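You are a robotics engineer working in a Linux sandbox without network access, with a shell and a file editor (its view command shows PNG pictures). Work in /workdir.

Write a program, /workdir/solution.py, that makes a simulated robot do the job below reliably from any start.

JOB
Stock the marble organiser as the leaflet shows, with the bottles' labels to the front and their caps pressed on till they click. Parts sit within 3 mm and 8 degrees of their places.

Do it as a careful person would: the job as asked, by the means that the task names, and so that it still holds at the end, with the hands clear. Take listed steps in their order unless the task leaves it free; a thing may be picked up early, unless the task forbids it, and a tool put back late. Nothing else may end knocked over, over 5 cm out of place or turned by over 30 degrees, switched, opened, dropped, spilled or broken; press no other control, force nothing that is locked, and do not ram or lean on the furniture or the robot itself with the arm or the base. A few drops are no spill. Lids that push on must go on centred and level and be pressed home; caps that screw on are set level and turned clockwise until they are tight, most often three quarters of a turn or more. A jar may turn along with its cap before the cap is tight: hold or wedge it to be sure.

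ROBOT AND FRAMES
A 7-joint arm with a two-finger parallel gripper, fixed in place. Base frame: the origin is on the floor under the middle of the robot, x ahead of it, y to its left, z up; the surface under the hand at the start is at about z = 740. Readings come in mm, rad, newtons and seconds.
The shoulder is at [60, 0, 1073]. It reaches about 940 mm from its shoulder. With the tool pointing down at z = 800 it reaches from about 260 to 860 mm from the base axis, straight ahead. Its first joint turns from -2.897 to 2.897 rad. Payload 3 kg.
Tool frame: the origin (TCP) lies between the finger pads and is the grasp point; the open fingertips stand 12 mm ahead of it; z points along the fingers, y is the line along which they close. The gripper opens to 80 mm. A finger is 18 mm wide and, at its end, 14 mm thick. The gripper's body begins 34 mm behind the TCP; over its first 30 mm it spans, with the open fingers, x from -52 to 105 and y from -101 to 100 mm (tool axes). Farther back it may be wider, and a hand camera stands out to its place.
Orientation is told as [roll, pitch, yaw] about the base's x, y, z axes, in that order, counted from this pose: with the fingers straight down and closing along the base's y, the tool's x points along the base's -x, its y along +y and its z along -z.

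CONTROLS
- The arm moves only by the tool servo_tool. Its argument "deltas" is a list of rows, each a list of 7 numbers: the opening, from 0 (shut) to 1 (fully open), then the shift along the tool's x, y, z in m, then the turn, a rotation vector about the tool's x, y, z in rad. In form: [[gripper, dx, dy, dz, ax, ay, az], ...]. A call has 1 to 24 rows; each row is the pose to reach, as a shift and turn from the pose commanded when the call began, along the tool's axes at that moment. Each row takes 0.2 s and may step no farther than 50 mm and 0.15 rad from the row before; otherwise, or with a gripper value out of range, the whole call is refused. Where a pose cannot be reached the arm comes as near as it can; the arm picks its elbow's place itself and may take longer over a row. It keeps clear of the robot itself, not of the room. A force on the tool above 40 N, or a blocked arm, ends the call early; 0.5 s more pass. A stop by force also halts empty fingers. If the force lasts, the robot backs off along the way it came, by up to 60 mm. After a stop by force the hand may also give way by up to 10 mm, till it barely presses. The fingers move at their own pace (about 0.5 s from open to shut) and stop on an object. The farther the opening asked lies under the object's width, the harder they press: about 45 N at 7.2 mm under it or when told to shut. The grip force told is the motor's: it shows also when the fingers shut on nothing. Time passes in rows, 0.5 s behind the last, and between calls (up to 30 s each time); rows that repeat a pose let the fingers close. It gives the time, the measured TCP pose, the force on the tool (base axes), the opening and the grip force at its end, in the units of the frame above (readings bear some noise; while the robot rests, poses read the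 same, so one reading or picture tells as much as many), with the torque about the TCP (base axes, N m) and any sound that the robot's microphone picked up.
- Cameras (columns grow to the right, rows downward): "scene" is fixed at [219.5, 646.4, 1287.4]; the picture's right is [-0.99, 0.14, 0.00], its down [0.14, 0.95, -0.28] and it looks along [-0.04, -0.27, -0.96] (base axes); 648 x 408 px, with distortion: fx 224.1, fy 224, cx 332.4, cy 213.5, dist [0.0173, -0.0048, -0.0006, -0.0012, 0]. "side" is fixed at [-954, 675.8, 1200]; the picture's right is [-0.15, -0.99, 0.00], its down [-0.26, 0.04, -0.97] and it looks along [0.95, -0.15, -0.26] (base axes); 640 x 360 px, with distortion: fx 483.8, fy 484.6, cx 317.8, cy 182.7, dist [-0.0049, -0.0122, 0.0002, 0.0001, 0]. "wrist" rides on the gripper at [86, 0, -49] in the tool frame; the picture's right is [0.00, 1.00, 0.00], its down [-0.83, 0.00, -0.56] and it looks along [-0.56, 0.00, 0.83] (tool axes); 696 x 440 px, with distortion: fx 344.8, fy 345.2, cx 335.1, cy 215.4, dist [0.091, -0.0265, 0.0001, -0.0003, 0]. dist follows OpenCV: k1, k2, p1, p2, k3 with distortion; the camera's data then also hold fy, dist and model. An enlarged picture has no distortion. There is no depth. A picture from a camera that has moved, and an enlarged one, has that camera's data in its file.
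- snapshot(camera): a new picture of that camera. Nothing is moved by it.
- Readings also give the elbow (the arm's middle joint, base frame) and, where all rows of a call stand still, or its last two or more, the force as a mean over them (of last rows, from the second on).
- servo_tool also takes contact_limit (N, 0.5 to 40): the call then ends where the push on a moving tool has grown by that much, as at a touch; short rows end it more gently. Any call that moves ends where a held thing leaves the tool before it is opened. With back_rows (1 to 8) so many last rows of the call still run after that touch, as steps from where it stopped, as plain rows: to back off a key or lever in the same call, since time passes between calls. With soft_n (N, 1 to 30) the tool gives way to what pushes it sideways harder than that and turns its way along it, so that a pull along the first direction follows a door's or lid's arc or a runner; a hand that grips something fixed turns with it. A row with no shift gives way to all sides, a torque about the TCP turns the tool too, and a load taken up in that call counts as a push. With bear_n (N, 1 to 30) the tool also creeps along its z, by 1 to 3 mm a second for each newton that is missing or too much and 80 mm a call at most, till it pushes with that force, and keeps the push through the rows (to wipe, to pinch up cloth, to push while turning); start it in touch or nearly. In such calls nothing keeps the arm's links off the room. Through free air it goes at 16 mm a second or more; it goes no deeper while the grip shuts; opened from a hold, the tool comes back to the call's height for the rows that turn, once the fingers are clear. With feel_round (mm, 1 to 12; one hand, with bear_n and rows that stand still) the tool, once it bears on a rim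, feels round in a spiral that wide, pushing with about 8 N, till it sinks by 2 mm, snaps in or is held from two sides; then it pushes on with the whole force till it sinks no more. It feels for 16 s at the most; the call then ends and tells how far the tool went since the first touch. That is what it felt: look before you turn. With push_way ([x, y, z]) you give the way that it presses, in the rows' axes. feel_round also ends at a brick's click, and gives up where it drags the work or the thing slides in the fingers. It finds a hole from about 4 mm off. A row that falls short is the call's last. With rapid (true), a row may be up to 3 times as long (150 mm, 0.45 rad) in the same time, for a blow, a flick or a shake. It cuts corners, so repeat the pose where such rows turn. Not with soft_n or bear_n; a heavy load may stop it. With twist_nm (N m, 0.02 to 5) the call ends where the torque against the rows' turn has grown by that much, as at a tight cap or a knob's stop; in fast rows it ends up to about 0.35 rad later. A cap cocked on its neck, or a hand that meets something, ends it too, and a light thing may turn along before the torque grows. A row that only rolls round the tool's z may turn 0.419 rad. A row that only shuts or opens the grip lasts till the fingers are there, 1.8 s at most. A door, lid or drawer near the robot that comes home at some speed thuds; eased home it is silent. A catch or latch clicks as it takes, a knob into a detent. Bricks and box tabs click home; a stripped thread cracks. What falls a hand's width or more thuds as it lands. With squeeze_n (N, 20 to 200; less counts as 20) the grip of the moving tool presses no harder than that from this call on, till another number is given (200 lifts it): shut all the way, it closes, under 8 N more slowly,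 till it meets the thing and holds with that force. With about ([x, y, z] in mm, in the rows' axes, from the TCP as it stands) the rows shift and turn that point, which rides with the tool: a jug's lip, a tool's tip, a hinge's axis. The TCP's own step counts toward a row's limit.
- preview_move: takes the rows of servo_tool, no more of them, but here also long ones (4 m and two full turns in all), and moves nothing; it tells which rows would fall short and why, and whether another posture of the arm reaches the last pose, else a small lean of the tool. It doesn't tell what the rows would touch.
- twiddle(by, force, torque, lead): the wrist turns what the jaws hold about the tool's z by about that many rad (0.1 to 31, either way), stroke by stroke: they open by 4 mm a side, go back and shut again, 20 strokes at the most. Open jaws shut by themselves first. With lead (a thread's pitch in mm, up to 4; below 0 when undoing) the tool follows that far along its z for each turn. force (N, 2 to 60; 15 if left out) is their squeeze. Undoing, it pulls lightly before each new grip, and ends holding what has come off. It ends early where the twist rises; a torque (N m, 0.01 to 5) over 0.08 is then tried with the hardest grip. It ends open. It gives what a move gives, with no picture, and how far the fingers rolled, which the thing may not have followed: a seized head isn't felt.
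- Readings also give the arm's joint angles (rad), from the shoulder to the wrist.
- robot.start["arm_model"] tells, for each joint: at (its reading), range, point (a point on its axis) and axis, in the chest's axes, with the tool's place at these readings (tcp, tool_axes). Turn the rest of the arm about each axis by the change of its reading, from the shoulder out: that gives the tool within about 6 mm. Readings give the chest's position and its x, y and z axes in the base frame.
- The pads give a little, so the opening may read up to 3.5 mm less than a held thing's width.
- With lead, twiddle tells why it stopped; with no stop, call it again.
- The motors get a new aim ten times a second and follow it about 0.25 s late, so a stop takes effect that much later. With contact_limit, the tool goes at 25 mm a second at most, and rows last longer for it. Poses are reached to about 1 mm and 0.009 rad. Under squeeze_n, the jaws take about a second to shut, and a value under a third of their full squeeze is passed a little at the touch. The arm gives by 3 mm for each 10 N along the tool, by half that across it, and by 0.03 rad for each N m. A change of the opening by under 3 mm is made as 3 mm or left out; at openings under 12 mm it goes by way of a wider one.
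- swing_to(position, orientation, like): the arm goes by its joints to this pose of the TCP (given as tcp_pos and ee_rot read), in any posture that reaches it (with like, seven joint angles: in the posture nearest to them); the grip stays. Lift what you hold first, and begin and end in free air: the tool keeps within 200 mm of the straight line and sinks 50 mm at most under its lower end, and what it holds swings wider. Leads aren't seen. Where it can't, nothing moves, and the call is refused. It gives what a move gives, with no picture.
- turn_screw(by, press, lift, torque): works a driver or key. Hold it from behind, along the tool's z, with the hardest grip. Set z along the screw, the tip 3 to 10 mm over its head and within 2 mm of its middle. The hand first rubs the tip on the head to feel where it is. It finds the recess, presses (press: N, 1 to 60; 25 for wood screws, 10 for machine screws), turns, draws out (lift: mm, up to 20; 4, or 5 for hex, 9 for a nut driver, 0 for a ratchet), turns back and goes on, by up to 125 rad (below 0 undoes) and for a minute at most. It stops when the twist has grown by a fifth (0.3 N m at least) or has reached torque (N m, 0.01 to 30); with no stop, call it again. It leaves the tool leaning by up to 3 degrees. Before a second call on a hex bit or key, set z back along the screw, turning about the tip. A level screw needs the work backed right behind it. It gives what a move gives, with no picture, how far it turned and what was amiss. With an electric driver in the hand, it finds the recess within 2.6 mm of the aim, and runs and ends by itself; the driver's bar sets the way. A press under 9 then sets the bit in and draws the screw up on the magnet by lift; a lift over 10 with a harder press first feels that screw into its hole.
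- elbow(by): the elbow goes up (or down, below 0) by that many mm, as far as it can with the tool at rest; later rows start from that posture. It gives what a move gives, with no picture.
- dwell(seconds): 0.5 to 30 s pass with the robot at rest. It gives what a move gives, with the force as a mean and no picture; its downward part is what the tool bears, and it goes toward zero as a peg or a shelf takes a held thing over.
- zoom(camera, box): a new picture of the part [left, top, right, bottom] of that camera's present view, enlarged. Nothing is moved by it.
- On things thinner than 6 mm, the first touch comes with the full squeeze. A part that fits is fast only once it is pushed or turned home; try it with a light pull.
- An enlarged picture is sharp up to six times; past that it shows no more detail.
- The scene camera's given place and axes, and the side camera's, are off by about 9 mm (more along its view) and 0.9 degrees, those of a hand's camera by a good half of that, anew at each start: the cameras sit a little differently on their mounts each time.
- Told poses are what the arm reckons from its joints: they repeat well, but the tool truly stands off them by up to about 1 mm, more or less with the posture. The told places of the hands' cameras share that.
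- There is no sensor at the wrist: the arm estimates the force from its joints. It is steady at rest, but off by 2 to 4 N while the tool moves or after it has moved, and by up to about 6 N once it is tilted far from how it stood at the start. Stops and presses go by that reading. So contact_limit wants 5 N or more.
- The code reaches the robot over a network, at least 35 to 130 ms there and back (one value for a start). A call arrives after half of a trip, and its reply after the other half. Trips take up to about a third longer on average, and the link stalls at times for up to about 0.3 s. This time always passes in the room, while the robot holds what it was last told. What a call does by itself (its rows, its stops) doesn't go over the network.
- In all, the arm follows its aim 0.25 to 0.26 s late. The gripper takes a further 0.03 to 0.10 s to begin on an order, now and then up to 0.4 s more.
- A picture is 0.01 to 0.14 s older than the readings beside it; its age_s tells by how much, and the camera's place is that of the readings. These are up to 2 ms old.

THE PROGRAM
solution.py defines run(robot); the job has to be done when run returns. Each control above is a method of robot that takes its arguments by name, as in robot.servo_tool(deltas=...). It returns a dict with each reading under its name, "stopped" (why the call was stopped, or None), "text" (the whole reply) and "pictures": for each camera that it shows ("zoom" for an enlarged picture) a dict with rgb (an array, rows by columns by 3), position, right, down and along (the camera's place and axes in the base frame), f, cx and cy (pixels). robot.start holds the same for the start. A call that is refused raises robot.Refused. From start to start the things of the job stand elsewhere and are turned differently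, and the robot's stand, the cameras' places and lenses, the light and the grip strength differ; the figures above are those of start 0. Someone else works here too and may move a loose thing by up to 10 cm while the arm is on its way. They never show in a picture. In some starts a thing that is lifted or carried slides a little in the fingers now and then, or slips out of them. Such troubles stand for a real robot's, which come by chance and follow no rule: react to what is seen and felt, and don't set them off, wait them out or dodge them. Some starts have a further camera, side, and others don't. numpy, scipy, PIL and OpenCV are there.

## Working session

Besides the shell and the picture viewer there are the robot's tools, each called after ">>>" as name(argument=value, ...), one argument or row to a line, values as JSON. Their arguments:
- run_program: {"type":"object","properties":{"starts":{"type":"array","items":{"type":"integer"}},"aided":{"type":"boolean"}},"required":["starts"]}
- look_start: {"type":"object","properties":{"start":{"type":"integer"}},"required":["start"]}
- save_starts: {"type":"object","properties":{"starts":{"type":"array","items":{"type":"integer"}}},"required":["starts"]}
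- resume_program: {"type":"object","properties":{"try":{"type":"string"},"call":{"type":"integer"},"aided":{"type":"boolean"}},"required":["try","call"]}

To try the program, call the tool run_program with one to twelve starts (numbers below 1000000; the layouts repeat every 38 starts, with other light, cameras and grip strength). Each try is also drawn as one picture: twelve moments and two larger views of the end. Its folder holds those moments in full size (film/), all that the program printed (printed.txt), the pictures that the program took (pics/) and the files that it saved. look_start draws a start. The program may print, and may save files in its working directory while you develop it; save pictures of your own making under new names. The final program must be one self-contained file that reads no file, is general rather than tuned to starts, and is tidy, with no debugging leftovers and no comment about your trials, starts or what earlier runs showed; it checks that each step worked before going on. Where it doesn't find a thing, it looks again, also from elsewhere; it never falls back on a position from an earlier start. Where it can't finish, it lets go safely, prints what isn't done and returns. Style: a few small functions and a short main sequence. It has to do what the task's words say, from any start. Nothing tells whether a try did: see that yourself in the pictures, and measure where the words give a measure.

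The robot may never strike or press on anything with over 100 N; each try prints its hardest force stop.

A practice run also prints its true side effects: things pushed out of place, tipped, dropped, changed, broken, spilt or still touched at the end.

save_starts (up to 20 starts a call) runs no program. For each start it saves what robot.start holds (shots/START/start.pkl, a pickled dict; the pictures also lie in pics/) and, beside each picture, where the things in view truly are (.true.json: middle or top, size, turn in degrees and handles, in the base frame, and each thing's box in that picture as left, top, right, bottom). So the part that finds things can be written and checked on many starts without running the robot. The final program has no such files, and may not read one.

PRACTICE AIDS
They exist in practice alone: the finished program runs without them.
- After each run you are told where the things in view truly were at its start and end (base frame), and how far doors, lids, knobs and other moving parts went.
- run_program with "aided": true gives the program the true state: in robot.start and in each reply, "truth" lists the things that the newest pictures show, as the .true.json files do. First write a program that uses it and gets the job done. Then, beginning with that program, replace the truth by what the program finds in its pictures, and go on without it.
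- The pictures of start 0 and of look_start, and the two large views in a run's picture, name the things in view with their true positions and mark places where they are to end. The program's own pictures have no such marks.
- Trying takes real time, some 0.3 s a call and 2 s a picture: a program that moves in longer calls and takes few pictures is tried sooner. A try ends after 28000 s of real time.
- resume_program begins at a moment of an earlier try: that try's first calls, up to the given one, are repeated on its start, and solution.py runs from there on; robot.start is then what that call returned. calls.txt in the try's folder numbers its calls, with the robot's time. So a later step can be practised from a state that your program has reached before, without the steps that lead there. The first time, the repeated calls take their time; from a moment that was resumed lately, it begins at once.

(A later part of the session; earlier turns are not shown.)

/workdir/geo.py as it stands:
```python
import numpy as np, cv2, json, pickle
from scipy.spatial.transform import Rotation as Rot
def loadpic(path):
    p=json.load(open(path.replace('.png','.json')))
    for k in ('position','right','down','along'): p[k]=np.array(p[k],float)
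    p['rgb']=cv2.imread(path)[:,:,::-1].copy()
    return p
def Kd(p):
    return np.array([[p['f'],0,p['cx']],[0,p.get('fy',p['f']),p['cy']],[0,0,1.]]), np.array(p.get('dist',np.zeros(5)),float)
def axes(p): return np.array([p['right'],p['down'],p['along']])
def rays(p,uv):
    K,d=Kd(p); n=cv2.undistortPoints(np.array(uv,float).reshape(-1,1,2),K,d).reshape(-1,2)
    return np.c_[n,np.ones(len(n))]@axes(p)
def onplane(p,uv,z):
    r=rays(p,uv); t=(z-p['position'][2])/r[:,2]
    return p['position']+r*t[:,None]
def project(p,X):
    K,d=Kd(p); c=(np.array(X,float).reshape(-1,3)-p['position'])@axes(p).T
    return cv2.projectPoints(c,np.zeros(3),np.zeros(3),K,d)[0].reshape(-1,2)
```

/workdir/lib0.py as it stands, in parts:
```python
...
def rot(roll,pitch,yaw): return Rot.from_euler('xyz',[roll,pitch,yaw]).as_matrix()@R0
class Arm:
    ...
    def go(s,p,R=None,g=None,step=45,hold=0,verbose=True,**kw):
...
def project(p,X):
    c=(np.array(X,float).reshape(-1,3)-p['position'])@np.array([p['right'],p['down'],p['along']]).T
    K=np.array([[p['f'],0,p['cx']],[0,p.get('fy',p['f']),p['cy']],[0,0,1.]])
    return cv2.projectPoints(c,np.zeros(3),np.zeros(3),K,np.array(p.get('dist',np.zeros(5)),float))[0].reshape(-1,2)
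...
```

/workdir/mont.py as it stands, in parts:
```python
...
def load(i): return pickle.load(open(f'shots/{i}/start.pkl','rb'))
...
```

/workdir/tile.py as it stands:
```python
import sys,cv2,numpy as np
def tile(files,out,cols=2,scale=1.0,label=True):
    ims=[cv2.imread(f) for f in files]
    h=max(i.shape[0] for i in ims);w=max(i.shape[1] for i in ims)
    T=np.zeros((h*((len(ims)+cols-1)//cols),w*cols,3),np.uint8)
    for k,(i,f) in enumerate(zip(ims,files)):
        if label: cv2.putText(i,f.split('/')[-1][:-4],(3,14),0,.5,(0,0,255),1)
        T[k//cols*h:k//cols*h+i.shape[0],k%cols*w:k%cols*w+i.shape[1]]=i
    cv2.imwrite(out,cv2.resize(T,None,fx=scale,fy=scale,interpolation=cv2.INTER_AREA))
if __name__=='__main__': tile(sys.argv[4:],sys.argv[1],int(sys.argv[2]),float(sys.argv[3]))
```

View /workdir/v/a.png

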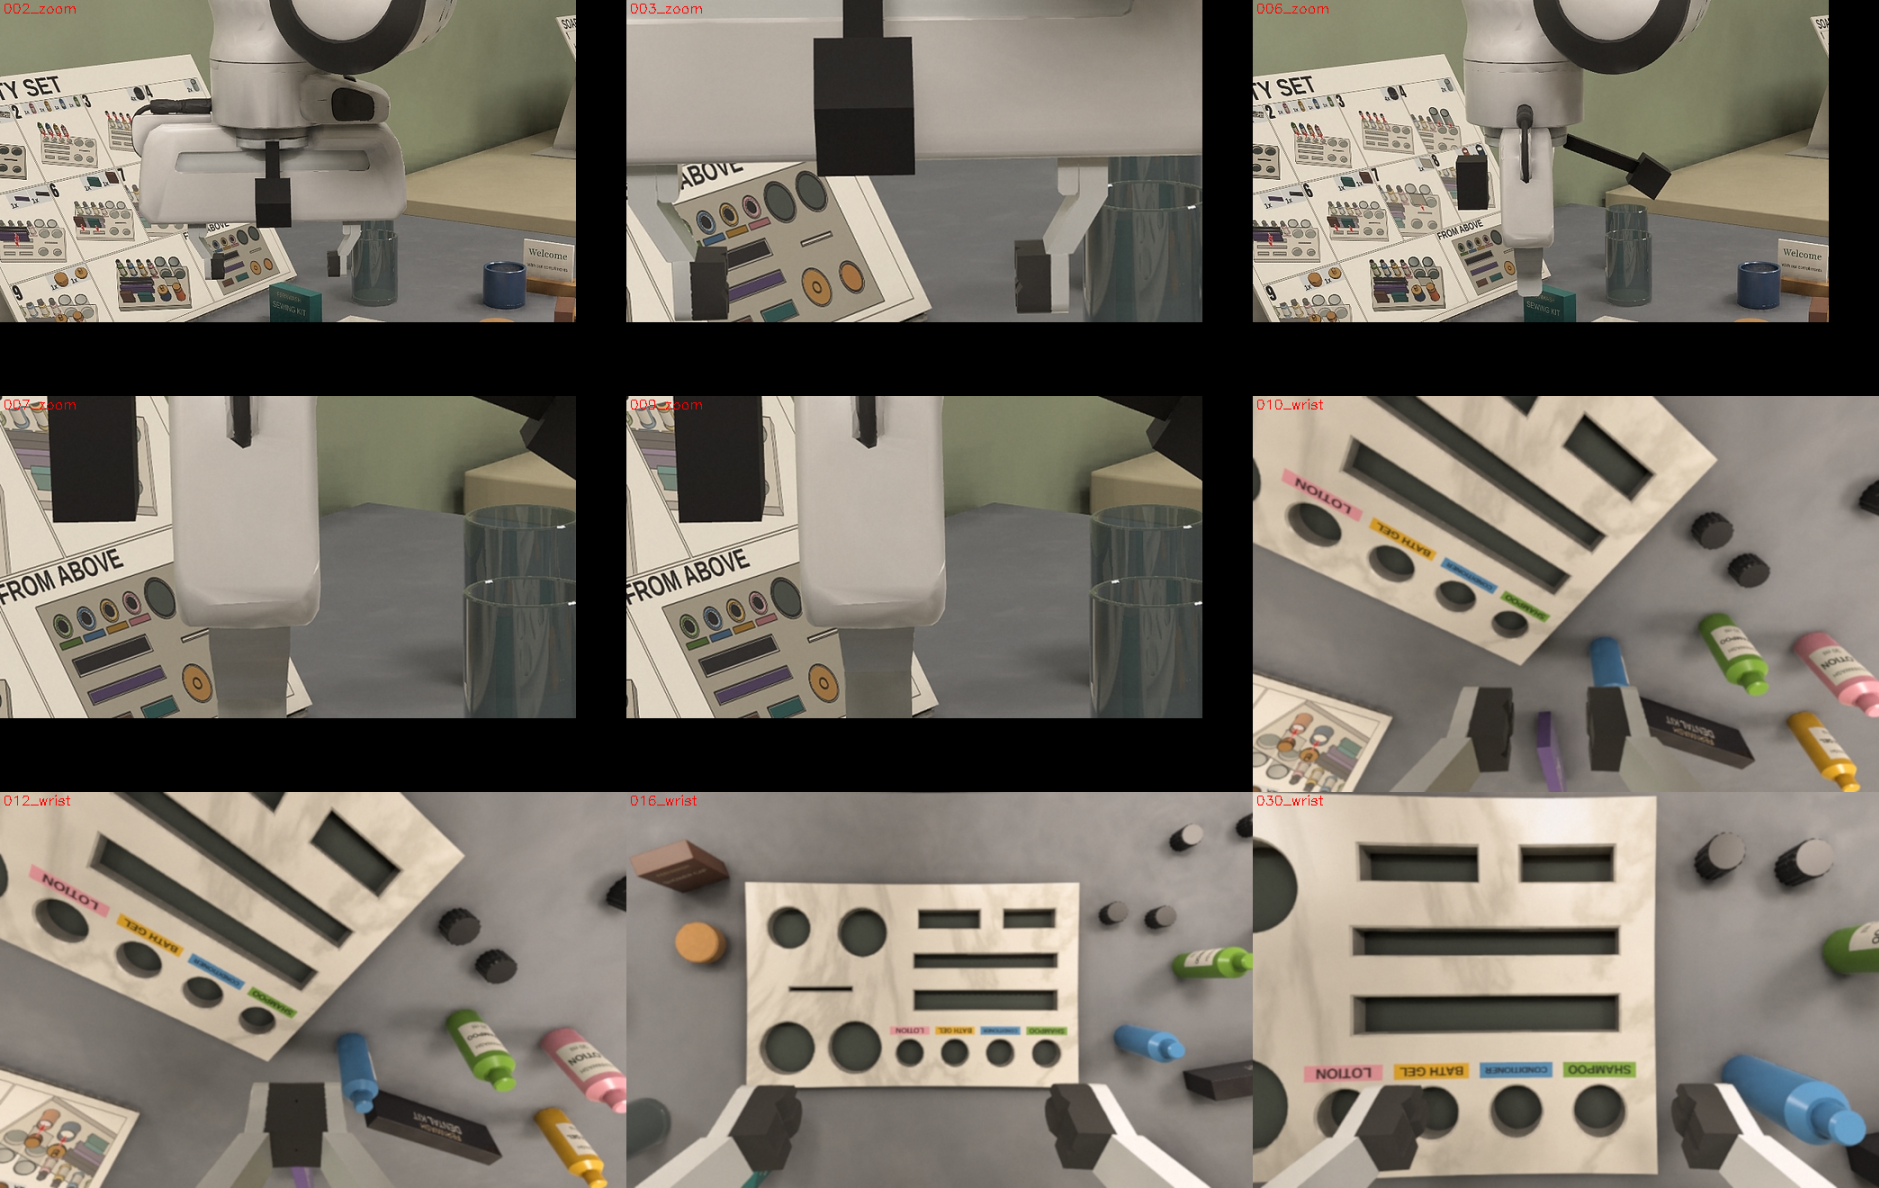

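```bash
cd /workdir; cat > hand.py <<'E'
from geo import *
from lib0 import rot
def ortho(f,p,R,ax,off):
    P=loadpic(f); s=3.0
    u,z=np.meshgrid(np.arange(-130,130,1/s),np.arange(-200,30,1/s))
    L=np.zeros(u.shape+(3,)); L[...,ax]=u; L[...,2]=z; L[...,1-ax]=off
    uv=project(P,L.reshape(-1,3)@R.T+p).reshape(u.shape+(2,)).astype(np.float32)
    im=cv2.remap(P['rgb'][:,:,::-1].copy(),uv[...,0],uv[...,1],cv2.INTER_LINEAR)
    for k in range(-120,130,20):
        cv2.line(im,(int((k+130)*s),0),(int((k+130)*s),9999),(0,0,255) if k==0 else (255,255,0),1);cv2.putText(im,str(k),(int((k+130)*s),12),0,.4,(0,0,255))
    for k in range(-200,30,20):
        cv2.line(im,(0,int((k+200)*s)),(9999,int((k+200)*s)),(0,0,255) if k==0 else (255,255,0),1);cv2.putText(im,str(k),(0,int((k+200)*s)),0,.4,(0,0,255))
    return im
a=ortho('runs/006_start5/pics/002_zoom.png',np.array([350,450,900]),rot(0,0,-0.155),1,0)
b=ortho('runs/006_start5/pics/006_zoom.png',np.array([350,450,900]),rot(0,0,1.415),0,0)
cv2.imwrite('v/a.png',np.hstack([a,b]))
E
python3 hand.py
```

```text
(no output)
```

View /workdir/v/a.png

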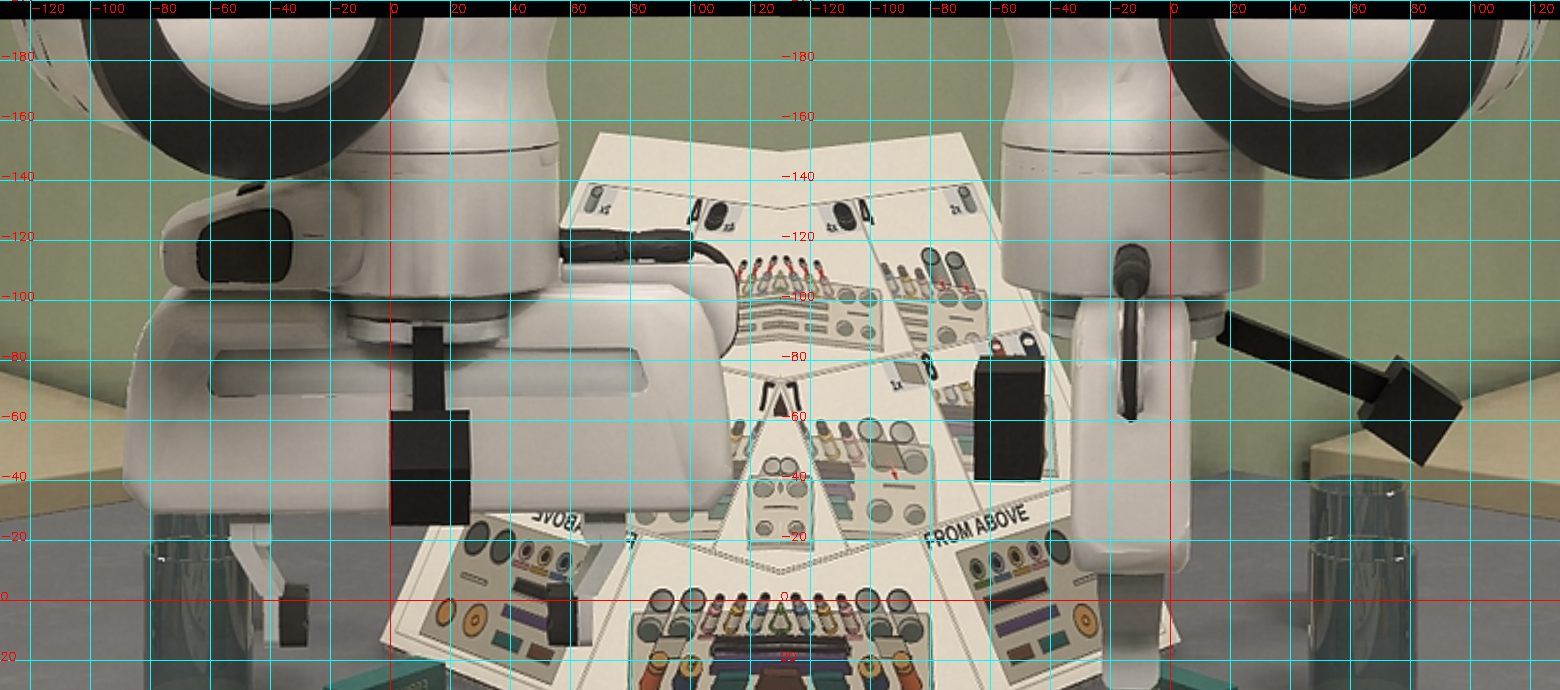

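```bash
cd /workdir; cat > org0.py <<'E'
from geo import *
log=pickle.load(open('runs/006_start5/log.pkl','rb'))
P=log[0][1]
s=4.0
# organiser frame: u to the right seen from the front, v to the back
C=np.array([434,383,756.]); a=np.radians(45); V=np.array([np.cos(a),np.sin(a),0]); U=np.array([np.sin(a),-np.cos(a),0])
u,v=np.meshgrid(np.arange(-190,190,1/s),np.arange(125,-125,-1/s))
X=C+u[...,None]*U+v[...,None]*V
uv=project(P,X.reshape(-1,3)).reshape(u.shape+(2,)).astype(np.float32)
im=cv2.remap(P['rgb'][:,:,::-1].copy(),uv[...,0],uv[...,1],cv2.INTER_CUBIC)
g=cv2.cvtColor(im,cv2.COLOR_BGR2GRAY)
m=(g>165).astype(np.uint8)
cs,h=cv2.findContours(m,cv2.RETR_CCOMP,cv2.CHAIN_APPROX_NONE)
for c in cs:
    if cv2.contourArea(c)>200*s*s:
        (x,y),(w,hh),an=cv2.minAreaRect(c); print(round(x/s-190,1),round(125-y/s,1),round(w/s,1),round(hh/s,1),round(an,1))
cv2.drawContours(im,cs,-1,(0,0,255),1)
cv2.imwrite('v/a.png',im)
E
python3 org0.py
```

```text
16.1 8.3 231.9 348.2 89.8
-107.0 -71.8 55.0 21.5 0.0
-23.2 -71.5 66.5 21.5 0.0
143.9 -61.1 45.2 44.8 0.0
68.2 -57.6 53.0 53.6 45.0
-60.9 -28.0 17.8 152.3 89.8
111.4 3.0 8.5 67.3 89.2
-61.0 14.2 152.5 23.5 0.0
18.2 46.4 31.5 7.2 -0.0
-125.5 46.1 41.0 7.8 -0.0
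-77.4 46.2 41.2 8.5 0.0
-77.1 69.5 30.2 30.0 0.0
-125.2 69.4 30.5 30.2 0.0
-29.6 69.5 30.9 30.6 26.6
18.4 70.0 31.2 31.0 0.0
145.3 64.0 56.7 56.8 58.0
75.8 63.9 57.8 56.4 45.0
-182.4 110.4 33.0 16.3 60.2
```

View /workdir/v/a.png

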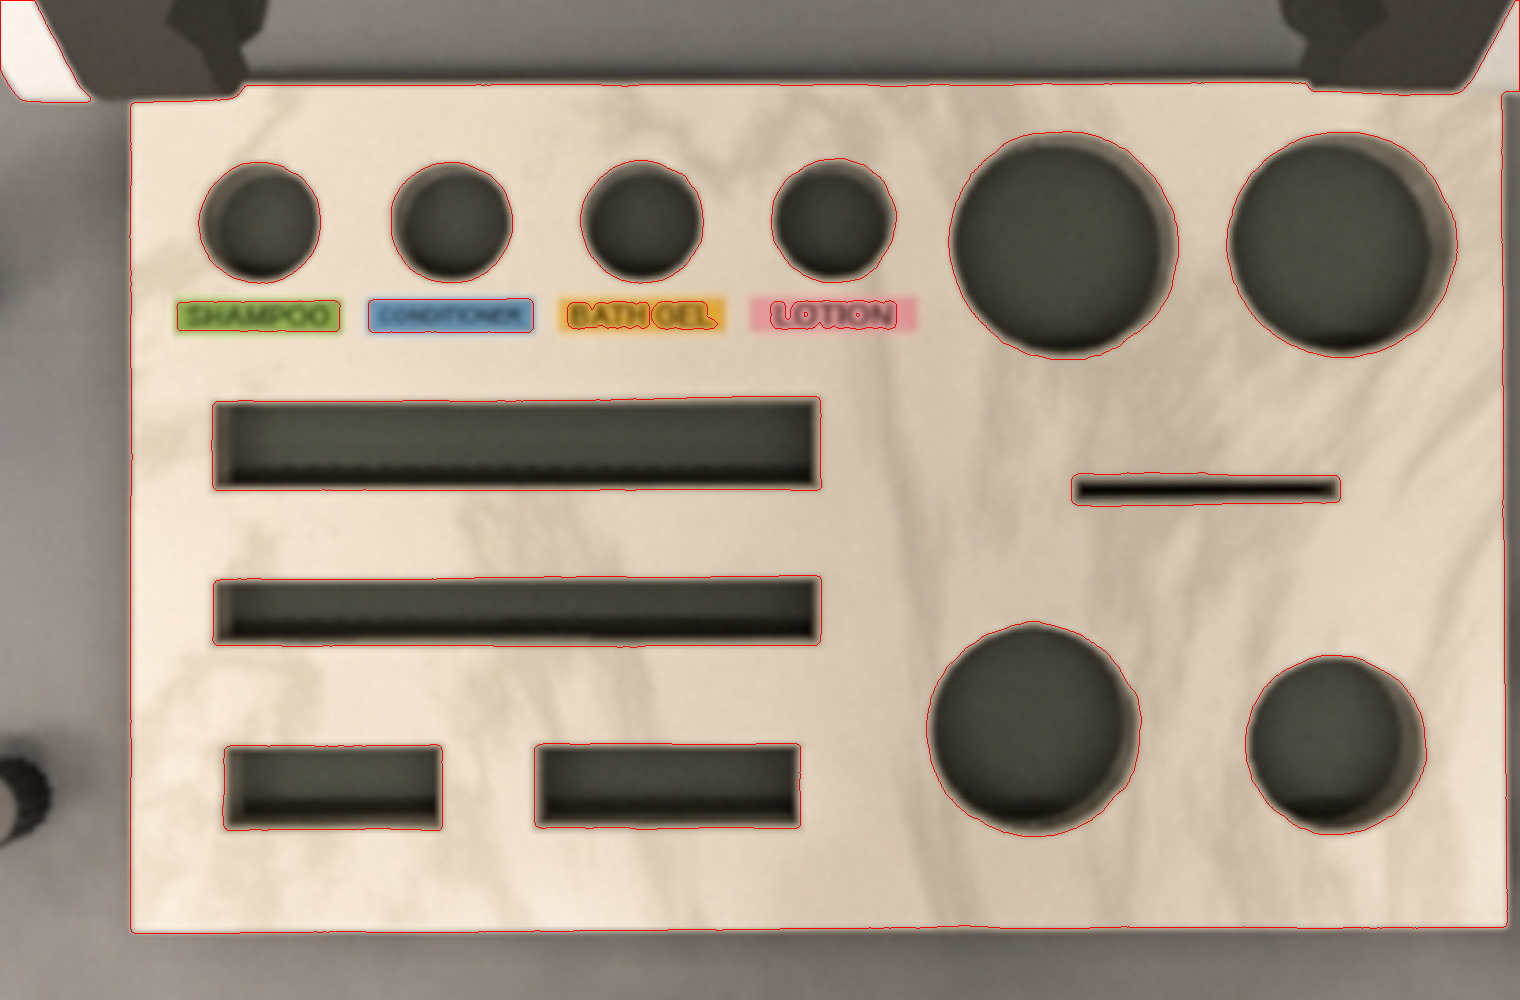

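```bash
cd /workdir; cat > org1.py <<'E'
from geo import *
from scipy.optimize import least_squares
from scipy.ndimage import map_coordinates
np.set_printoptions(precision=2,suppress=True,linewidth=150)
log=pickle.load(open('runs/006_start5/log.pkl','rb'))
G=np.array([[0,0,344,212],[-140,72,31,0],[-92,72,31,0],[-44,72,31,0],[4,72,31,0],[61,66,57,0],[131,66,57,0],[54,-56,53,0],[129,-59,45,0],
 [-75.5,16.5,153,23],[-75.5,-25.5,153,17],[-121.5,-69.5,55,21],[-37.5,-69.5,67,21],[97,5,67,6]],float)
RD=[0]+[1]*8+[0]*5
def model(G):
    P=[];N=[]
    for k,(u,v,a,b) in enumerate(G):
        if RD[k]:
            t=np.linspace(0,2*np.pi,32,endpoint=False); n=np.c_[np.cos(t),np.sin(t)]; p=n*a/2
        else:
            s=np.linspace(-.45,.45,20); s2=np.linspace(-.3,.3,4) if k else s
            p=np.r_[np.c_[s*a,0*s+b/2],np.c_[s*a,0*s-b/2],np.c_[0*s2+a/2,s2*b],np.c_[0*s2-a/2,s2*b]]
            n=np.r_[[[0,1.]]*20,[[0,-1]]*20,[[1,0]]*len(s2),[[-1,0]]*len(s2)]
        P.append(p+[u,v]);N.append(n*(1 if k else -1))
    return np.vstack(P),np.vstack(N)
def world(o,P):
    c,s=np.cos(o[3]),np.sin(o[3])
    return np.c_[o[0]+c*P[:,0]-s*P[:,1],o[1]+s*P[:,0]+c*P[:,1],0*P[:,0]+o[2]]
def cam(p,h,d=np.zeros(6)):
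    q=dict(p); A=axes(p); U,_,V=np.linalg.svd(A); A=U@V
    q['position']=p['position']+h[:3]@A+d[:3]
    q['right'],q['down'],q['along']=(Rot.from_rotvec(d[3:]/1000).as_matrix()@A.T@Rot.from_rotvec(h[3:]/1000).as_matrix()).T
    return q
def measure(p,o,G,w):
    P,N=model(G); X=world(o,P); u=project(p,X); ut=project(p,world(o,P+N[:,::-1]*[1,-1]*.1))-u; un=project(p,world(o,P+N*.1))-u
    n=ut[:,::-1]*[1,-1]; n/=np.linalg.norm(n,axis=1)[:,None]; n*=np.sign((n*un).sum(1))[:,None]
    k=np.arange(-w-1,w+1.01,.25); S=u[:,None]+k[None,:,None]*n[:,None]
    g=p['rgb'].astype(float).mean(2); I=map_coordinates(g,[S[...,1],S[...,0]],order=3,cval=np.nan,prefilter=True)
    D=I[:,4:]-I[:,:-4]; kk=k[2:-2]; ok=np.isfinite(D).all(1)&(((X-p['position'])@p['along'])>30); D=np.nan_to_num(D)
    j=D.argmax(1); ok&=(j>0)&(j<len(kk)-1)&(D.max(1)>12); j=np.clip(j,1,len(kk)-2); i=np.arange(len(j))
    a,b,c=D[i,j-1],D[i,j],D[i,j+1]; off=kk[j]+.25*.5*(a-c)/np.minimum(a-2*b+c,-1e-6)
    ok&=I[i,np.minimum(j+10,len(k)-1)]>150
    return ok,u+off[:,None]*n,n
o=np.array([443,371,756,-np.pi/4]);h=np.zeros(6)
pics=[p for r,p in log]
for it,w in enumerate([9,7,4,2.5,2,2,2]):
    M=[measure(cam(p,h),o,G,w) for p in pics]
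    free=it>=4
    def res(x):
        G2=G+(np.r_[0,0,x[10:]].reshape(-1,4) if free else 0); X=world(x[:4],model(G2)[0])
        r=[((project(cam(p,x[4:10]),X[ok])-e[ok])*n[ok]).sum(1) for p,(ok,e,n) in zip(pics,M)]
        return np.concatenate(r+[x[10:]*0.01])
    s=least_squares(res,np.r_[o,h,np.zeros(G.size-2 if free else 0)],loss='soft_l1',f_scale=.5); x=s.x; o=x[:4];h=x[4:10]
    if free: G=G+np.r_[0,0,x[10:]].reshape(-1,4)
    print(o,np.degrees(o[3]),h,np.median(abs(s.fun)),[m[0].sum() for m in M])
print(G)
X=world(o,model(G)[0])
for p,(r,_) in zip(pics,log):
    ok,e,n=measure(cam(p,h),o,G,2.5)
    s=least_squares(lambda x:((project(cam(p,h),world(o+x*[1,1,1,.001],model(G)[0])[ok])-e[ok])*n[ok]).sum(1),np.zeros(4),loss='soft_l1',f_scale=.3)
    print(r['ee_rot'],s.x,np.median(abs(s.fun)).round(3))
pickle.dump((o,h,G),open('org1.pkl','wb'))
E
time python3 org1.py
```

```text
[443.55 374.25 757.67  -0.79] -45.029470799691765 [ 2.26  2.1  -2.78 -1.17 -1.33  2.6 ] 1.0030894361026963 [np.int64(566), np.int64(576), np.int64(560), np.int64(555), np.int64(523), np.int64(570), np.int64(302), np.int64(302), np.int64(526), np.int64(481), np.int64(525), np.int64(490), np.int64(532), np.int64(540)]
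[443.61 374.28 757.52  -0.79] -45.023564367921374 [ 2.31  2.19 -2.59 -0.91 -1.49  2.79] 0.9331577605671829 [np.int64(570), np.int64(576), np.int64(563), np.int64(554), np.int64(526), np.int64(570), np.int64(304), np.int64(303), np.int64(531), np.int64(508), np.int64(534), np.int64(517), np.int64(561), np.int64(566)]
[443.6  374.28 757.52  -0.79] -45.02176840496229 [ 2.32  2.17 -2.58 -0.97 -1.51  2.72] 0.9307510839654314 [np.int64(567), np.int64(576), np.int64(562), np.int64(554), np.int64(523), np.int64(574), np.int64(306), np.int64(305), np.int64(532), np.int64(505), np.int64(536), np.int64(519), np.int64(559), np.int64(563)]
[443.58 374.3  757.65  -0.79] -45.02284812191117 [ 2.39  2.26 -2.7  -0.76 -1.68  2.74] 0.9155186011818935 [np.int64(565), np.int64(576), np.int64(561), np.int64(553), np.int64(525), np.int64(574), np.int64(285), np.int64(268), np.int64(529), np.int64(479), np.int64(538), np.int64(510), np.int64(556), np.int64(562)]
[443.95 374.77 756.84  -0.79] -45.05606266857439 [ 2.28  1.67 -2.8  -2.18 -1.45  3.97] 0.19685378651301072 [np.int64(566), np.int64(566), np.int64(547), np.int64(553), np.int64(524), np.int64(574), np.int64(258), np.int64(245), np.int64(521), np.int64(456), np.int64(523), np.int64(501), np.int64(546), np.int64(562)]
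[443.96 374.77 756.65  -0.79] -45.029353912079856 [ 2.23  1.48 -2.83 -2.6  -1.3   3.58] 0.18982174154518694 [np.int64(564), np.int64(576), np.int64(563), np.int64(552), np.int64(527), np.int64(574), np.int64(300), np.int64(294), np.int64(532), np.int64(505), np.int64(538), np.int64(519), np.int64(560), np.int64(561)]
[443.96 374.77 756.65  -0.79] -45.02834357908479 [ 2.23  1.48 -2.82 -2.59 -1.28  3.56] 0.1893895961024209 [np.int64(565), np.int64(576), np.int64(562), np.int64(553), np.int64(526), np.int64(574), np.int64(301), np.int64(300), np.int64(531), np.int64(502), np.int64(538), np.int64(520), np.int64(559), np.int64(561)]
[[   0.      0.    346.04  213.49]
 [-140.18   71.95   29.41   -0.  ]
 [ -92.09   71.95   29.38   -0.  ]
 [ -44.07   71.94   29.36    0.  ]
 [   4.04   71.89   29.36   -0.  ]
 [  62.05   65.89   55.41    0.  ]
 [ 132.1    65.81   55.36    0.  ]
 [  54.05  -56.28   51.44    0.  ]
 [ 130.05  -60.27   43.39    0.  ]
 [ -76.15   15.88  151.47   21.32]
 [ -76.13  -26.17  151.49   15.46]
 [-122.19  -70.35   53.42   19.69]
 [ -38.06  -70.26   65.56   19.48]
 [  98.01    3.71   65.51    4.11]]
[0.0, 0.592, 0.787] [-0.28 -0.14  0.    0.29] 0.122
[0.004, 0.304, 0.791] [-0.09  0.23 -0.29 -0.1 ] 0.131
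[0.0, 0.001, 0.783] [ 0.12 -0.06 -0.26 -0.46] 0.164
[-0.002, 0.203, 0.0] [ 0.12 -0.06 -0.28 -0.42] 0.141
[0.002, 0.003, -0.789] [ 0.06 -0.01  0.   -0.89] 0.15
[0.002, 0.401, -0.78] [0.03 0.08 0.17 0.23] 0.111
[-0.002, 0.592, 0.784] [ 0.09 -0.03  0.    0.11] 0.13
[0.0, 0.592, 0.784] [0.14 0.02 0.01 0.33] 0.144
[-0.002, 0.199, 1.571] [-0.09  0.05 -0.09 -0.31] 0.16
[0.0, -0.002, 2.358] [ 0.29 -0.1   0.26 -0.34] 0.147
[-0.004, 0.396, 2.351] [-0.13  0.04  0.06  0.11] 0.137
[-0.002, 0.202, -3.142] [ 0.2  -0.05  0.22  0.46] 0.163
[-0.002, 0.0, -2.352] [-0.02  0.    0.18  0.7 ] 0.213
[-0.003, 0.498, -2.36] [-0.08  0.12  0.1   0.51] 0.141
real	0m7.926s
user	0m11.152s
sys	0m0.112s
```

```bash
cd /workdir; cat lib0.py > solution.py; cat >> solution.py <<'E'
def run(robot):
    a=Arm(robot)
    O=np.array([443.96,374.77]); th=np.radians(-45.03); U=np.array([np.cos(th),np.sin(th)]); V=np.array([-U[1],U[0]])
    def fine(p,R,n=2):
        for i in range(n):
            a.go(a.cp+(p-a.p),R@a.R.T@a.cR,verbose=False)
            print('   fine',np.round(a.p-p,1),np.round(Rot.from_matrix(a.R@R.T).as_rotvec(),3),a.r['ft_force'])
    B=np.array([226,566.]); W=O-140*U+72*V
    yp=np.radians(135); R1=rot(0,0,yp+np.radians(35)); R2=rot(0,0,yp)
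    a.go([*B,900],R1,g=0.6); fine(np.array([*B,900]),R1,3)
    a.go([*B,782],contact_limit=8); 
    r=a.go([*B,782],g=0,squeeze_n=20); print(r['text'])
    robot.snapshot(camera='wrist')
    a.go([*B,870]); robot.snapshot(camera='wrist')
    a.go([*W,870],R2); a.go([*W,805]); fine(np.array([*W,805]),R2); robot.snapshot(camera='wrist')
    r=a.go([*W,778],contact_limit=6); print(r['text'])
    print(robot.dwell(seconds=0.5)['text'])
    a.go(a.cp,g=0.5); a.go(a.cp+[0,0,0],g=0.5); a.go([*W,880]); robot.snapshot(camera='wrist')
    C=np.array([83,505.]); R1=rot(0,0,np.pi/2)
    a.go([*C,880],R1,g=0.5); a.go([*C,790]); fine(np.array([*C,790]),R1);robot.snapshot(camera='wrist')
    r=a.go([*C,745],contact_limit=6);print(r['text'])
    a.go([*C,754]);
    a.go([*C,754],g=0,squeeze_n=40); robot.snapshot(camera='wrist')
    a.go([*C,880]);a.go([*W,880],R2);a.go([*W,835]);fine(np.array([*W,835]),R2); robot.snapshot(camera='wrist')
    r=a.go([*W,800],contact_limit=6);print(r['text']); robot.snapshot(camera='wrist')
    for i in range(10):
        r=a.go(a.cp-[0,0,1.5]); 
        if 'click' in r['text'] or r['stopped']: print(r['text']); print(r.keys())
    a.go(a.cp+[0,0,10]); a.go(a.cp,g=0.5); a.go([*W,880]); robot.snapshot(camera='wrist')
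E
```

```text
(no output)
```

>>> run_program(
  starts=[5],
)

```text
start 5: the program ran to its end; ended at 56 s after 51 calls; force stops 0; side effects: none; picture: runs/007_start5/film.png
truly, at the start (base frame, mm): small shampoo bottle middle [226.0, 566.0, 774.0], turned -10.0 degrees; small conditioner bottle middle [322.0, 578.0, 774.0], turned -126.0 degrees; small bath gel bottle middle [124.0, 714.0, 774.0], turned -35.0 degrees; small lotion bottle middle [143.0, 600.0, 774.0], turned 11.0 degrees; dental kit carton middle [251.0, 694.0, 757.0], turned 146.0 degrees; comb carton middle [396.0, 740.0, 760.0], turned 89.0 degrees; shower cap carton middle [523.0, 134.0, 766.0], turned 155.0 degrees; sewing kit carton middle [667.0, 383.0, 762.0], turned -147.0 degrees; smoked glass middle [750.0, 276.0, 779.0], turned -31.0 degrees; smoked glass middle [890.0, 245.0, 779.0], turned -126.0 degrees; cotton pad jar middle [702.0, 134.0, 762.0], turned -46.0 degrees; bamboo lid middle [614.0, 63.0, 752.0], turned -62.0 degrees; bath salts jar middle [665.0, -6.0, 767.0], turned 75.0 degrees; cork stopper middle [570.0, 189.0, 750.0], turned -49.0 degrees; welcome card middle [739.0, 67.0, 772.0], turned 45.0 degrees; black bottle cap middle [83.0, 505.0, 748.0], turned -78.0 degrees
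truly, at the end (base frame, mm): small shampoo bottle middle [397.0, 525.0, 780.0], turned -44.0 degrees; small conditioner bottle middle [322.0, 578.0, 774.0], turned -126.0 degrees; small bath gel bottle middle [124.0, 714.0, 774.0], turned -35.0 degrees; small lotion bottle middle [143.0, 600.0, 774.0], turned 11.0 degrees; dental kit carton middle [251.0, 694.0, 757.0], turned 146.0 degrees; comb carton middle [396.0, 740.0, 760.0], turned 89.0 degrees; shower cap carton middle [523.0, 134.0, 766.0], turned 155.0 degrees; sewing kit carton middle [667.0, 383.0, 762.0], turned -147.0 degrees; smoked glass middle [750.0, 276.0, 779.0], turned -31.0 degrees; smoked glass middle [890.0, 245.0, 779.0], turned -126.0 degrees; cotton pad jar middle [702.0, 134.0, 762.0], turned -46.0 degrees; bamboo lid middle [614.0, 63.0, 752.0], turned -62.0 degrees; bath salts jar middle [665.0, -6.0, 767.0], turned 75.0 degrees; cork stopper middle [570.0, 189.0, 750.0], turned -49.0 degrees; welcome card middle [739.0, 67.0, 772.0], turned 45.0 degrees; black bottle cap middle [397.0, 525.0, 812.0], turned -32.0 degrees
21.0
finger_force: 32.6
joint angles: [0.768, 0.607, 0.241, 1.922, -0.234, 0.644, -1.206]
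elbow: [224.0, 184.9, 1286.9]
joints allow a turn about the tool's z of: [4.014, -2.793]
chest position: [0.0, 0.1, 1072.9]
chest axes: [[1.0, 0.0, 0.0], [0.0, 1.0, 0.0], [0.0, 0.0, 1.0]]
stopped in row 1: the force on the tool changed by as much as was asked; the commanded pose now lies on the row's line, as far along as the tool got
go [396.1 525.3 817.8] -> [396.2, 525.6, 819.1] [0.002, 0.003, 2.361] err [0.1 0.3 1.3] [0. 0. 0.] F [-0.1, 1.9, 6.0] gap 21.0 33.6 None t 45.2 []
go [396.1 525.3 816.3] -> [396.4, 525.6, 819.1] [0.0, 0.002, 2.362] err [0.3 0.3 2.8] [ 0.002 -0.001  0.001] F [0.5, 2.2, 7.4] gap 21.0 33.0 None t 46.0 []
go [396.1 525.3 814.8] -> [396.4, 525.4, 818.9] [0.0, 0.002, 2.362] err [0.3 0.1 4.1] [ 0.002 -0.001  0.001] F [0.0, 1.6, 9.5] gap 21.0 33.1 None t 46.8 []
go [396.1 525.3 813.3] -> [396.2, 525.5, 818.8] [-0.002, 0.002, 2.362] err [0.1 0.2 5.5] [ 0.004 -0.002  0.001] F [0.2, 1.5, 13.1] gap 21.0 32.8 None t 47.6 []
go [396.1 525.3 811.8] -> [396.5, 525.8, 818.8] [-0.002, 0.002, 2.362] err [0.4 0.5 7. ] [ 0.004 -0.002  0.001] F [-0.3, 0.5, 14.7] gap 21.0 32.9 None t 48.4 []
go [396.1 525.3 810.3] -> [397.0, 526.3, 818.8] [-0.004, 0.002, 2.362] err [0.9 1.  8.5] [ 0.005 -0.004  0.001] F [-0.6, 0.1, 18.8] gap 21.0 33.2 None t 49.2 []
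go [396.1 525.3 808.8] -> [396.9, 526.4, 818.7] [-0.005, 0.004, 2.362] err [0.8 1.1 9.9] [ 0.004 -0.006  0.001] F [0.1, 0.2, 20.4] gap 21.0 32.9 None t 50.0 []
go [396.1 525.3 807.3] -> [396.6, 526.4, 817.5] [-0.004, 0.002, 2.362] err [ 0.5  1.1 10.2] [ 0.005 -0.004  0.001] F [-0.3, -0.4, 20.8] gap 21.0 33.1 None t 50.8 []
go [396.1 525.3 805.8] -> [396.9, 526.7, 817.2] [-0.005, 0.004, 2.36] err [ 0.8  1.4 11.4] [ 0.004 -0.006 -0.001] F [0.3, -1.2, 23.5] gap 21.0 33.3 None t 51.6 []
go [396.1 525.3 804.3] -> [397.3, 526.7, 815.6] [-0.005, 0.004, 2.36] err [ 1.2  1.4 11.3] [ 0.004 -0.006 -0.001] F [-0.6, -0.8, 22.5] gap 21.0 33.5 None t 52.5 []
go [396.1 525.3 814.3] -> [396.3, 525.7, 815.8] [-0.003, 0.002, 2.36] err [0.2 0.4 1.5] [ 0.004 -0.003 -0.001] F [1.9, 2.6, 3.3] gap 21.0 32.8 None t 53.2 []
go [396.1 525.3 814.3] -> [396.3, 525.6, 815.9] [-0.004, 0.002, 2.361] err [0.2 0.3 1.6] [ 0.005 -0.004  0.   ] F [0.9, 1.7, -0.5] gap 39.9 0.1 None t 54.7 []
go [396.  524.7 880. ] -> [395.5, 523.6, 879.5] [-0.002, 0.002, 2.361] err [-0.5 -1.1 -0.5] [ 0.004 -0.002  0.   ] F [-1.8, 2.5, -0.8] gap 39.9 0.1 None t 55.7 []
```

```bash
cd /workdir; grep -v -e '^chest' -e '^elbow' -e '^joint' -e '^ee_rot' -e '^time_s' runs/007*/printed.txt;  python3 tile.py v/a.png 3 0.9 runs/007*/pics/0[0-9][0-9]_wrist.png
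```

```text
go [226. 566. 900.] -> [225.7, 565.8, 900.2] [-0.002, -0.002, 2.969] err [-0.3 -0.2  0.2] [0.002 0.002 0.002] F [-0.2, 2.1, 1.3] gap 47.9 0.1 None t 5.0 []
   fine [0.4 0.5 0. ] [0.002 0.002 0.002] [0.4, 1.0, 0.5]
   fine [-0.3 -0.1 -0.9] [-0.005 -0.002 -0.007] [1.1, 1.1, 0.9]
   fine [ 0.4 -0.4  0.2] [0.002 0.002 0.002] [2.1, 1.1, 0.0]
go [226. 566. 782.] -> [225.6, 565.7, 781.4] [-0.002, -0.002, 2.969] err [-0.4 -0.3 -0.6] [ 0.001  0.003 -0.001] F [-1.0, 1.6, 0.7] gap 47.9 0.0 None t 12.8 []
go [226. 566. 782.] -> [225.6, 565.7, 781.5] [-0.002, -0.002, 2.969] err [-0.4 -0.3 -0.5] [ 0.001  0.003 -0.001] F [-0.8, 1.7, 0.8] gap 28.0 19.7 None t 14.4 []
tcp_pos: [225.6, 565.7, 781.5]
ft_force: [-0.8, 1.7, 0.8]
mean force: [-0.89, 1.71, 0.7]
torque: [-0.19, -0.09, 0.01]
finger_gap: 28.0
finger_force: 19.7
go [226. 566. 870.] -> [225.7, 565.7, 869.9] [-0.002, -0.002, 2.969] err [-0.3 -0.3 -0.1] [ 0.001  0.003 -0.001] F [0.5, 3.4, -2.0] gap 28.0 20.2 None t 15.6 []
go [396.  524.7 870. ] -> [396.5, 524.6, 869.8] [0.004, 0.0, 2.358] err [ 0.5 -0.1 -0.2] [-0.003  0.003  0.002] F [0.7, 2.3, -0.1] gap 28.0 19.5 None t 17.3 []
go [396.  524.7 805. ] -> [395.4, 524.9, 804.8] [0.0, 0.0, 2.36] err [-0.6  0.2 -0.2] [ 0.    -0.     0.004] F [-0.2, 2.8, 0.6] gap 28.0 19.2 None t 18.3 []
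   fine [-0.1 -0.2  0.3] [-0.001  0.001 -0.005] [0.1, 2.2, 0.6]
   fine [ 0.8  0.5 -0.8] [-0.001  0.001  0.003] [0.4, 2.0, 1.9]
go [396.  524.7 778. ] -> [396.6, 524.4, 787.3] [0.002, 0.0, 2.359] err [ 0.6 -0.3  9.3] [-0.003  0.003  0.001] F [-1.8, 3.0, 0.3] gap 28.0 20.0 stopped in row 1: the force on the tool changed by as much as was asked; the commanded pose now lies on the row's line, as far along as the tool got t 21.7 []
tcp_pos: [396.6, 524.4, 787.3]
ft_force: [-1.8, 3.0, 0.3]
torque: [-0.36, -0.01, -0.08]
finger_gap: 28.0
finger_force: 20.0
stopped in row 1: the force on the tool changed by as much as was asked; the commanded pose now lies on the row's line, as far along as the tool got
tcp_pos: [396.6, 524.4, 787.3]
ft_force: [-1.8, 3.0, 0.3]
torque: [-0.36, -0.01, -0.08]
finger_gap: 28.0
finger_force: 20.0
stopped in row 1: the force on the tool changed by as much as was asked; the commanded pose now lies on the row's line, as far along as the tool got
tcp_pos: [396.7, 524.5, 787.3]
ft_force: [-1.3, 3.8, -0.9]
mean force: [-1.26, 3.72, -0.79]
torque: [-0.35, -0.02, -0.07]
finger_gap: 28.0
finger_force: 20.6
go [396.6 524.4 787.3] -> [396.8, 524.4, 787.3] [0.002, 0.0, 2.359] err [0.2 0.  0. ] [0. 0. 0.] F [-1.1, 3.8, -0.7] gap 39.9 0.0 None t 24.0 []
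go [396.6 524.4 787.3] -> [396.7, 524.4, 787.3] [0.002, 0.0, 2.359] err [0.1 0.  0. ] [0. 0. 0.] F [-1.1, 3.8, -1.0] gap 39.9 0.0 None t 24.8 []
go [396.  524.7 880. ] -> [394.7, 524.4, 880.2] [0.0, 0.0, 2.359] err [-1.3 -0.3  0.2] [ 0.001 -0.001 -0.   ] F [-0.7, 4.0, -1.2] gap 39.9 0.2 None t 26.0 []
go [ 83. 505. 880.] -> [82.1, 505.1, 879.4] [-0.007, -0.007, 1.567] err [-0.9  0.1 -0.6] [ 0.007 -0.007 -0.004] F [1.0, 2.1, 0.1] gap 39.9 0.0 None t 28.1 []
go [ 83. 505. 790.] -> [82.8, 505.7, 788.9] [-0.002, -0.004, 1.567] err [-0.2  0.7 -1.1] [ 0.004 -0.002 -0.004] F [0.0, 2.6, 0.4] gap 39.9 0.1 None t 29.3 []
   fine [-0.3  0.5  0.1] [ 0.003 -0.002 -0.002] [-0.3, 3.4, 0.7]
   fine [ 0.1 -0.7 -0.1] [-0.003 -0.     0.003] [-0.2, 3.7, 1.2]
go [ 83. 505. 745.] -> [82.7, 505.5, 752.3] [0.0, 0.003, 1.574] err [-0.3  0.5  7.3] [ 0.004 -0.004 -0.002] F [-0.8, 1.9, 0.6] gap 39.9 0.0 stopped in row 2: the force on the tool changed by as much as was asked; the commanded pose now lies on the row's line, as far along as the tool got t 33.5 []
tcp_pos: [82.7, 505.5, 752.3]
ft_force: [-0.8, 1.9, 0.6]
torque: [-0.16, 0.04, -0.08]
finger_gap: 39.9
finger_force: 0.0
stopped in row 2: the force on the tool changed by as much as was asked; the commanded pose now lies on the row's line, as far along as the tool got
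tcp_pos: [82.7, 505.5, 752.3]
ft_force: [-0.8, 1.9, 0.6]
torque: [-0.16, 0.04, -0.08]
finger_gap: 39.9
finger_force: 0.0
stopped in row 2: the force on the tool changed by as much as was asked; the commanded pose now lies on the row's line, as far along as the tool got
go [ 83. 505. 754.] -> [82.7, 505.7, 753.3] [0.0, 0.003, 1.574] err [-0.3  0.7 -0.7] [0. 0. 0.] F [-0.9, 1.8, 1.3] gap 39.9 0.0 None t 34.3 []
go [ 83. 505. 754.] -> [82.9, 505.2, 754.2] [0.0, 0.003, 1.574] err [-0.1  0.2  0.2] [0. 0. 0.] F [-0.8, 1.0, 1.0] gap 21.0 33.0 None t 35.3 []
go [ 83. 505. 880.] -> [83.7, 505.2, 879.7] [0.0, 0.003, 1.574] err [ 0.7  0.2 -0.3] [0. 0. 0.] F [1.6, 1.6, -0.9] gap 21.0 33.2 None t 36.6 []
go [396.  524.7 880. ] -> [394.9, 525.9, 879.6] [0.0, -0.002, 2.356] err [-1.1  1.2 -0.4] [ 0.001  0.001 -0.   ] F [-0.4, 3.2, -1.0] gap 21.0 33.1 None t 39.4 []
go [396.  524.7 835. ] -> [396.2, 525.4, 834.7] [0.0, -0.002, 2.354] err [ 0.2  0.7 -0.3] [ 0.001  0.001 -0.002] F [0.1, 2.7, 1.1] gap 21.0 33.4 None t 40.9 []
   fine [ 0.8 -0.2 -0.3] [ 0.001  0.001 -0.002] [0.1, 2.7, 0.7]
   fine [-0.7 -0.   0. ] [-0.005  0.001  0.005] [1.2, 3.3, 0.5]
go [396.  524.7 800. ] -> [396.1, 525.3, 819.3] [0.002, 0.003, 2.361] err [ 0.1  0.6 19.3] [-0.001  0.002  0.   ] F [0.3, 2.5, 1.5] gap 21.0 32.6 stopped in row 1: the force on the tool changed by as much as was asked; the commanded pose now lies on the row's line, as far along as the tool got t 44.3 []
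tcp_pos: [396.1, 525.3, 819.3]
ft_force: [0.3, 2.5, 1.5]
torque: [-0.25, 0.15, 0.12]
finger_gap: 21.0
finger_force: 32.6
stopped in row 1: the force on the tool changed by as much as was asked; the commanded pose now lies on the row's line, as far along as the tool got
tcp_pos: [396.1, 525.3, 819.3]
ft_force: [0.3, 2.5, 1.5]
torque: [-0.25, 0.15, 0.12]
finger_gap: 21.0
finger_force: 32.6
stopped in row 1: the force on the tool changed by as much as was asked; the commanded pose now lies on the row's line, as far along as the tool got
go [396.1 525.3 817.8] -> [396.2, 525.6, 819.1] [0.002, 0.003, 2.361] err [0.1 0.3 1.3] [0. 0. 0.] F [-0.1, 1.9, 6.0] gap 21.0 33.6 None t 45.2 []
go [396.1 525.3 816.3] -> [396.4, 525.6, 819.1] [0.0, 0.002, 2.362] err [0.3 0.3 2.8] [ 0.002 -0.001  0.001] F [0.5, 2.2, 7.4] gap 21.0 33.0 None t 46.0 []
go [396.1 525.3 814.8] -> [396.4, 525.4, 818.9] [0.0, 0.002, 2.362] err [0.3 0.1 4.1] [ 0.002 -0.001  0.001] F [0.0, 1.6, 9.5] gap 21.0 33.1 None t 46.8 []
go [396.1 525.3 813.3] -> [396.2, 525.5, 818.8] [-0.002, 0.002, 2.362] err [0.1 0.2 5.5] [ 0.004 -0.002  0.001] F [0.2, 1.5, 13.1] gap 21.0 32.8 None t 47.6 []
go [396.1 525.3 811.8] -> [396.5, 525.8, 818.8] [-0.002, 0.002, 2.362] err [0.4 0.5 7. ] [ 0.004 -0.002  0.001] F [-0.3, 0.5, 14.7] gap 21.0 32.9 None t 48.4 []
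go [396.1 525.3 810.3] -> [397.0, 526.3, 818.8] [-0.004, 0.002, 2.362] err [0.9 1.  8.5] [ 0.005 -0.004  0.001] F [-0.6, 0.1, 18.8] gap 21.0 33.2 None t 49.2 []
go [396.1 525.3 808.8] -> [396.9, 526.4, 818.7] [-0.005, 0.004, 2.362] err [0.8 1.1 9.9] [ 0.004 -0.006  0.001] F [0.1, 0.2, 20.4] gap 21.0 32.9 None t 50.0 []
go [396.1 525.3 807.3] -> [396.6, 526.4, 817.5] [-0.004, 0.002, 2.362] err [ 0.5  1.1 10.2] [ 0.005 -0.004  0.001] F [-0.3, -0.4, 20.8] gap 21.0 33.1 None t 50.8 []
go [396.1 525.3 805.8] -> [396.9, 526.7, 817.2] [-0.005, 0.004, 2.36] err [ 0.8  1.4 11.4] [ 0.004 -0.006 -0.001] F [0.3, -1.2, 23.5] gap 21.0 33.3 None t 51.6 []
go [396.1 525.3 804.3] -> [397.3, 526.7, 815.6] [-0.005, 0.004, 2.36] err [ 1.2  1.4 11.3] [ 0.004 -0.006 -0.001] F [-0.6, -0.8, 22.5] gap 21.0 33.5 None t 52.5 []
go [396.1 525.3 814.3] -> [396.3, 525.7, 815.8] [-0.003, 0.002, 2.36] err [0.2 0.4 1.5] [ 0.004 -0.003 -0.001] F [1.9, 2.6, 3.3] gap 21.0 32.8 None t 53.2 []
go [396.1 525.3 814.3] -> [396.3, 525.6, 815.9] [-0.004, 0.002, 2.361] err [0.2 0.3 1.6] [ 0.005 -0.004  0.   ] F [0.9, 1.7, -0.5] gap 39.9 0.1 None t 54.7 []
go [396.  524.7 880. ] -> [395.5, 523.6, 879.5] [-0.002, 0.002, 2.361] err [-0.5 -1.1 -0.5] [ 0.004 -0.002  0.   ] F [-1.8, 2.5, -0.8] gap 39.9 0.1 None t 55.7 []
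```

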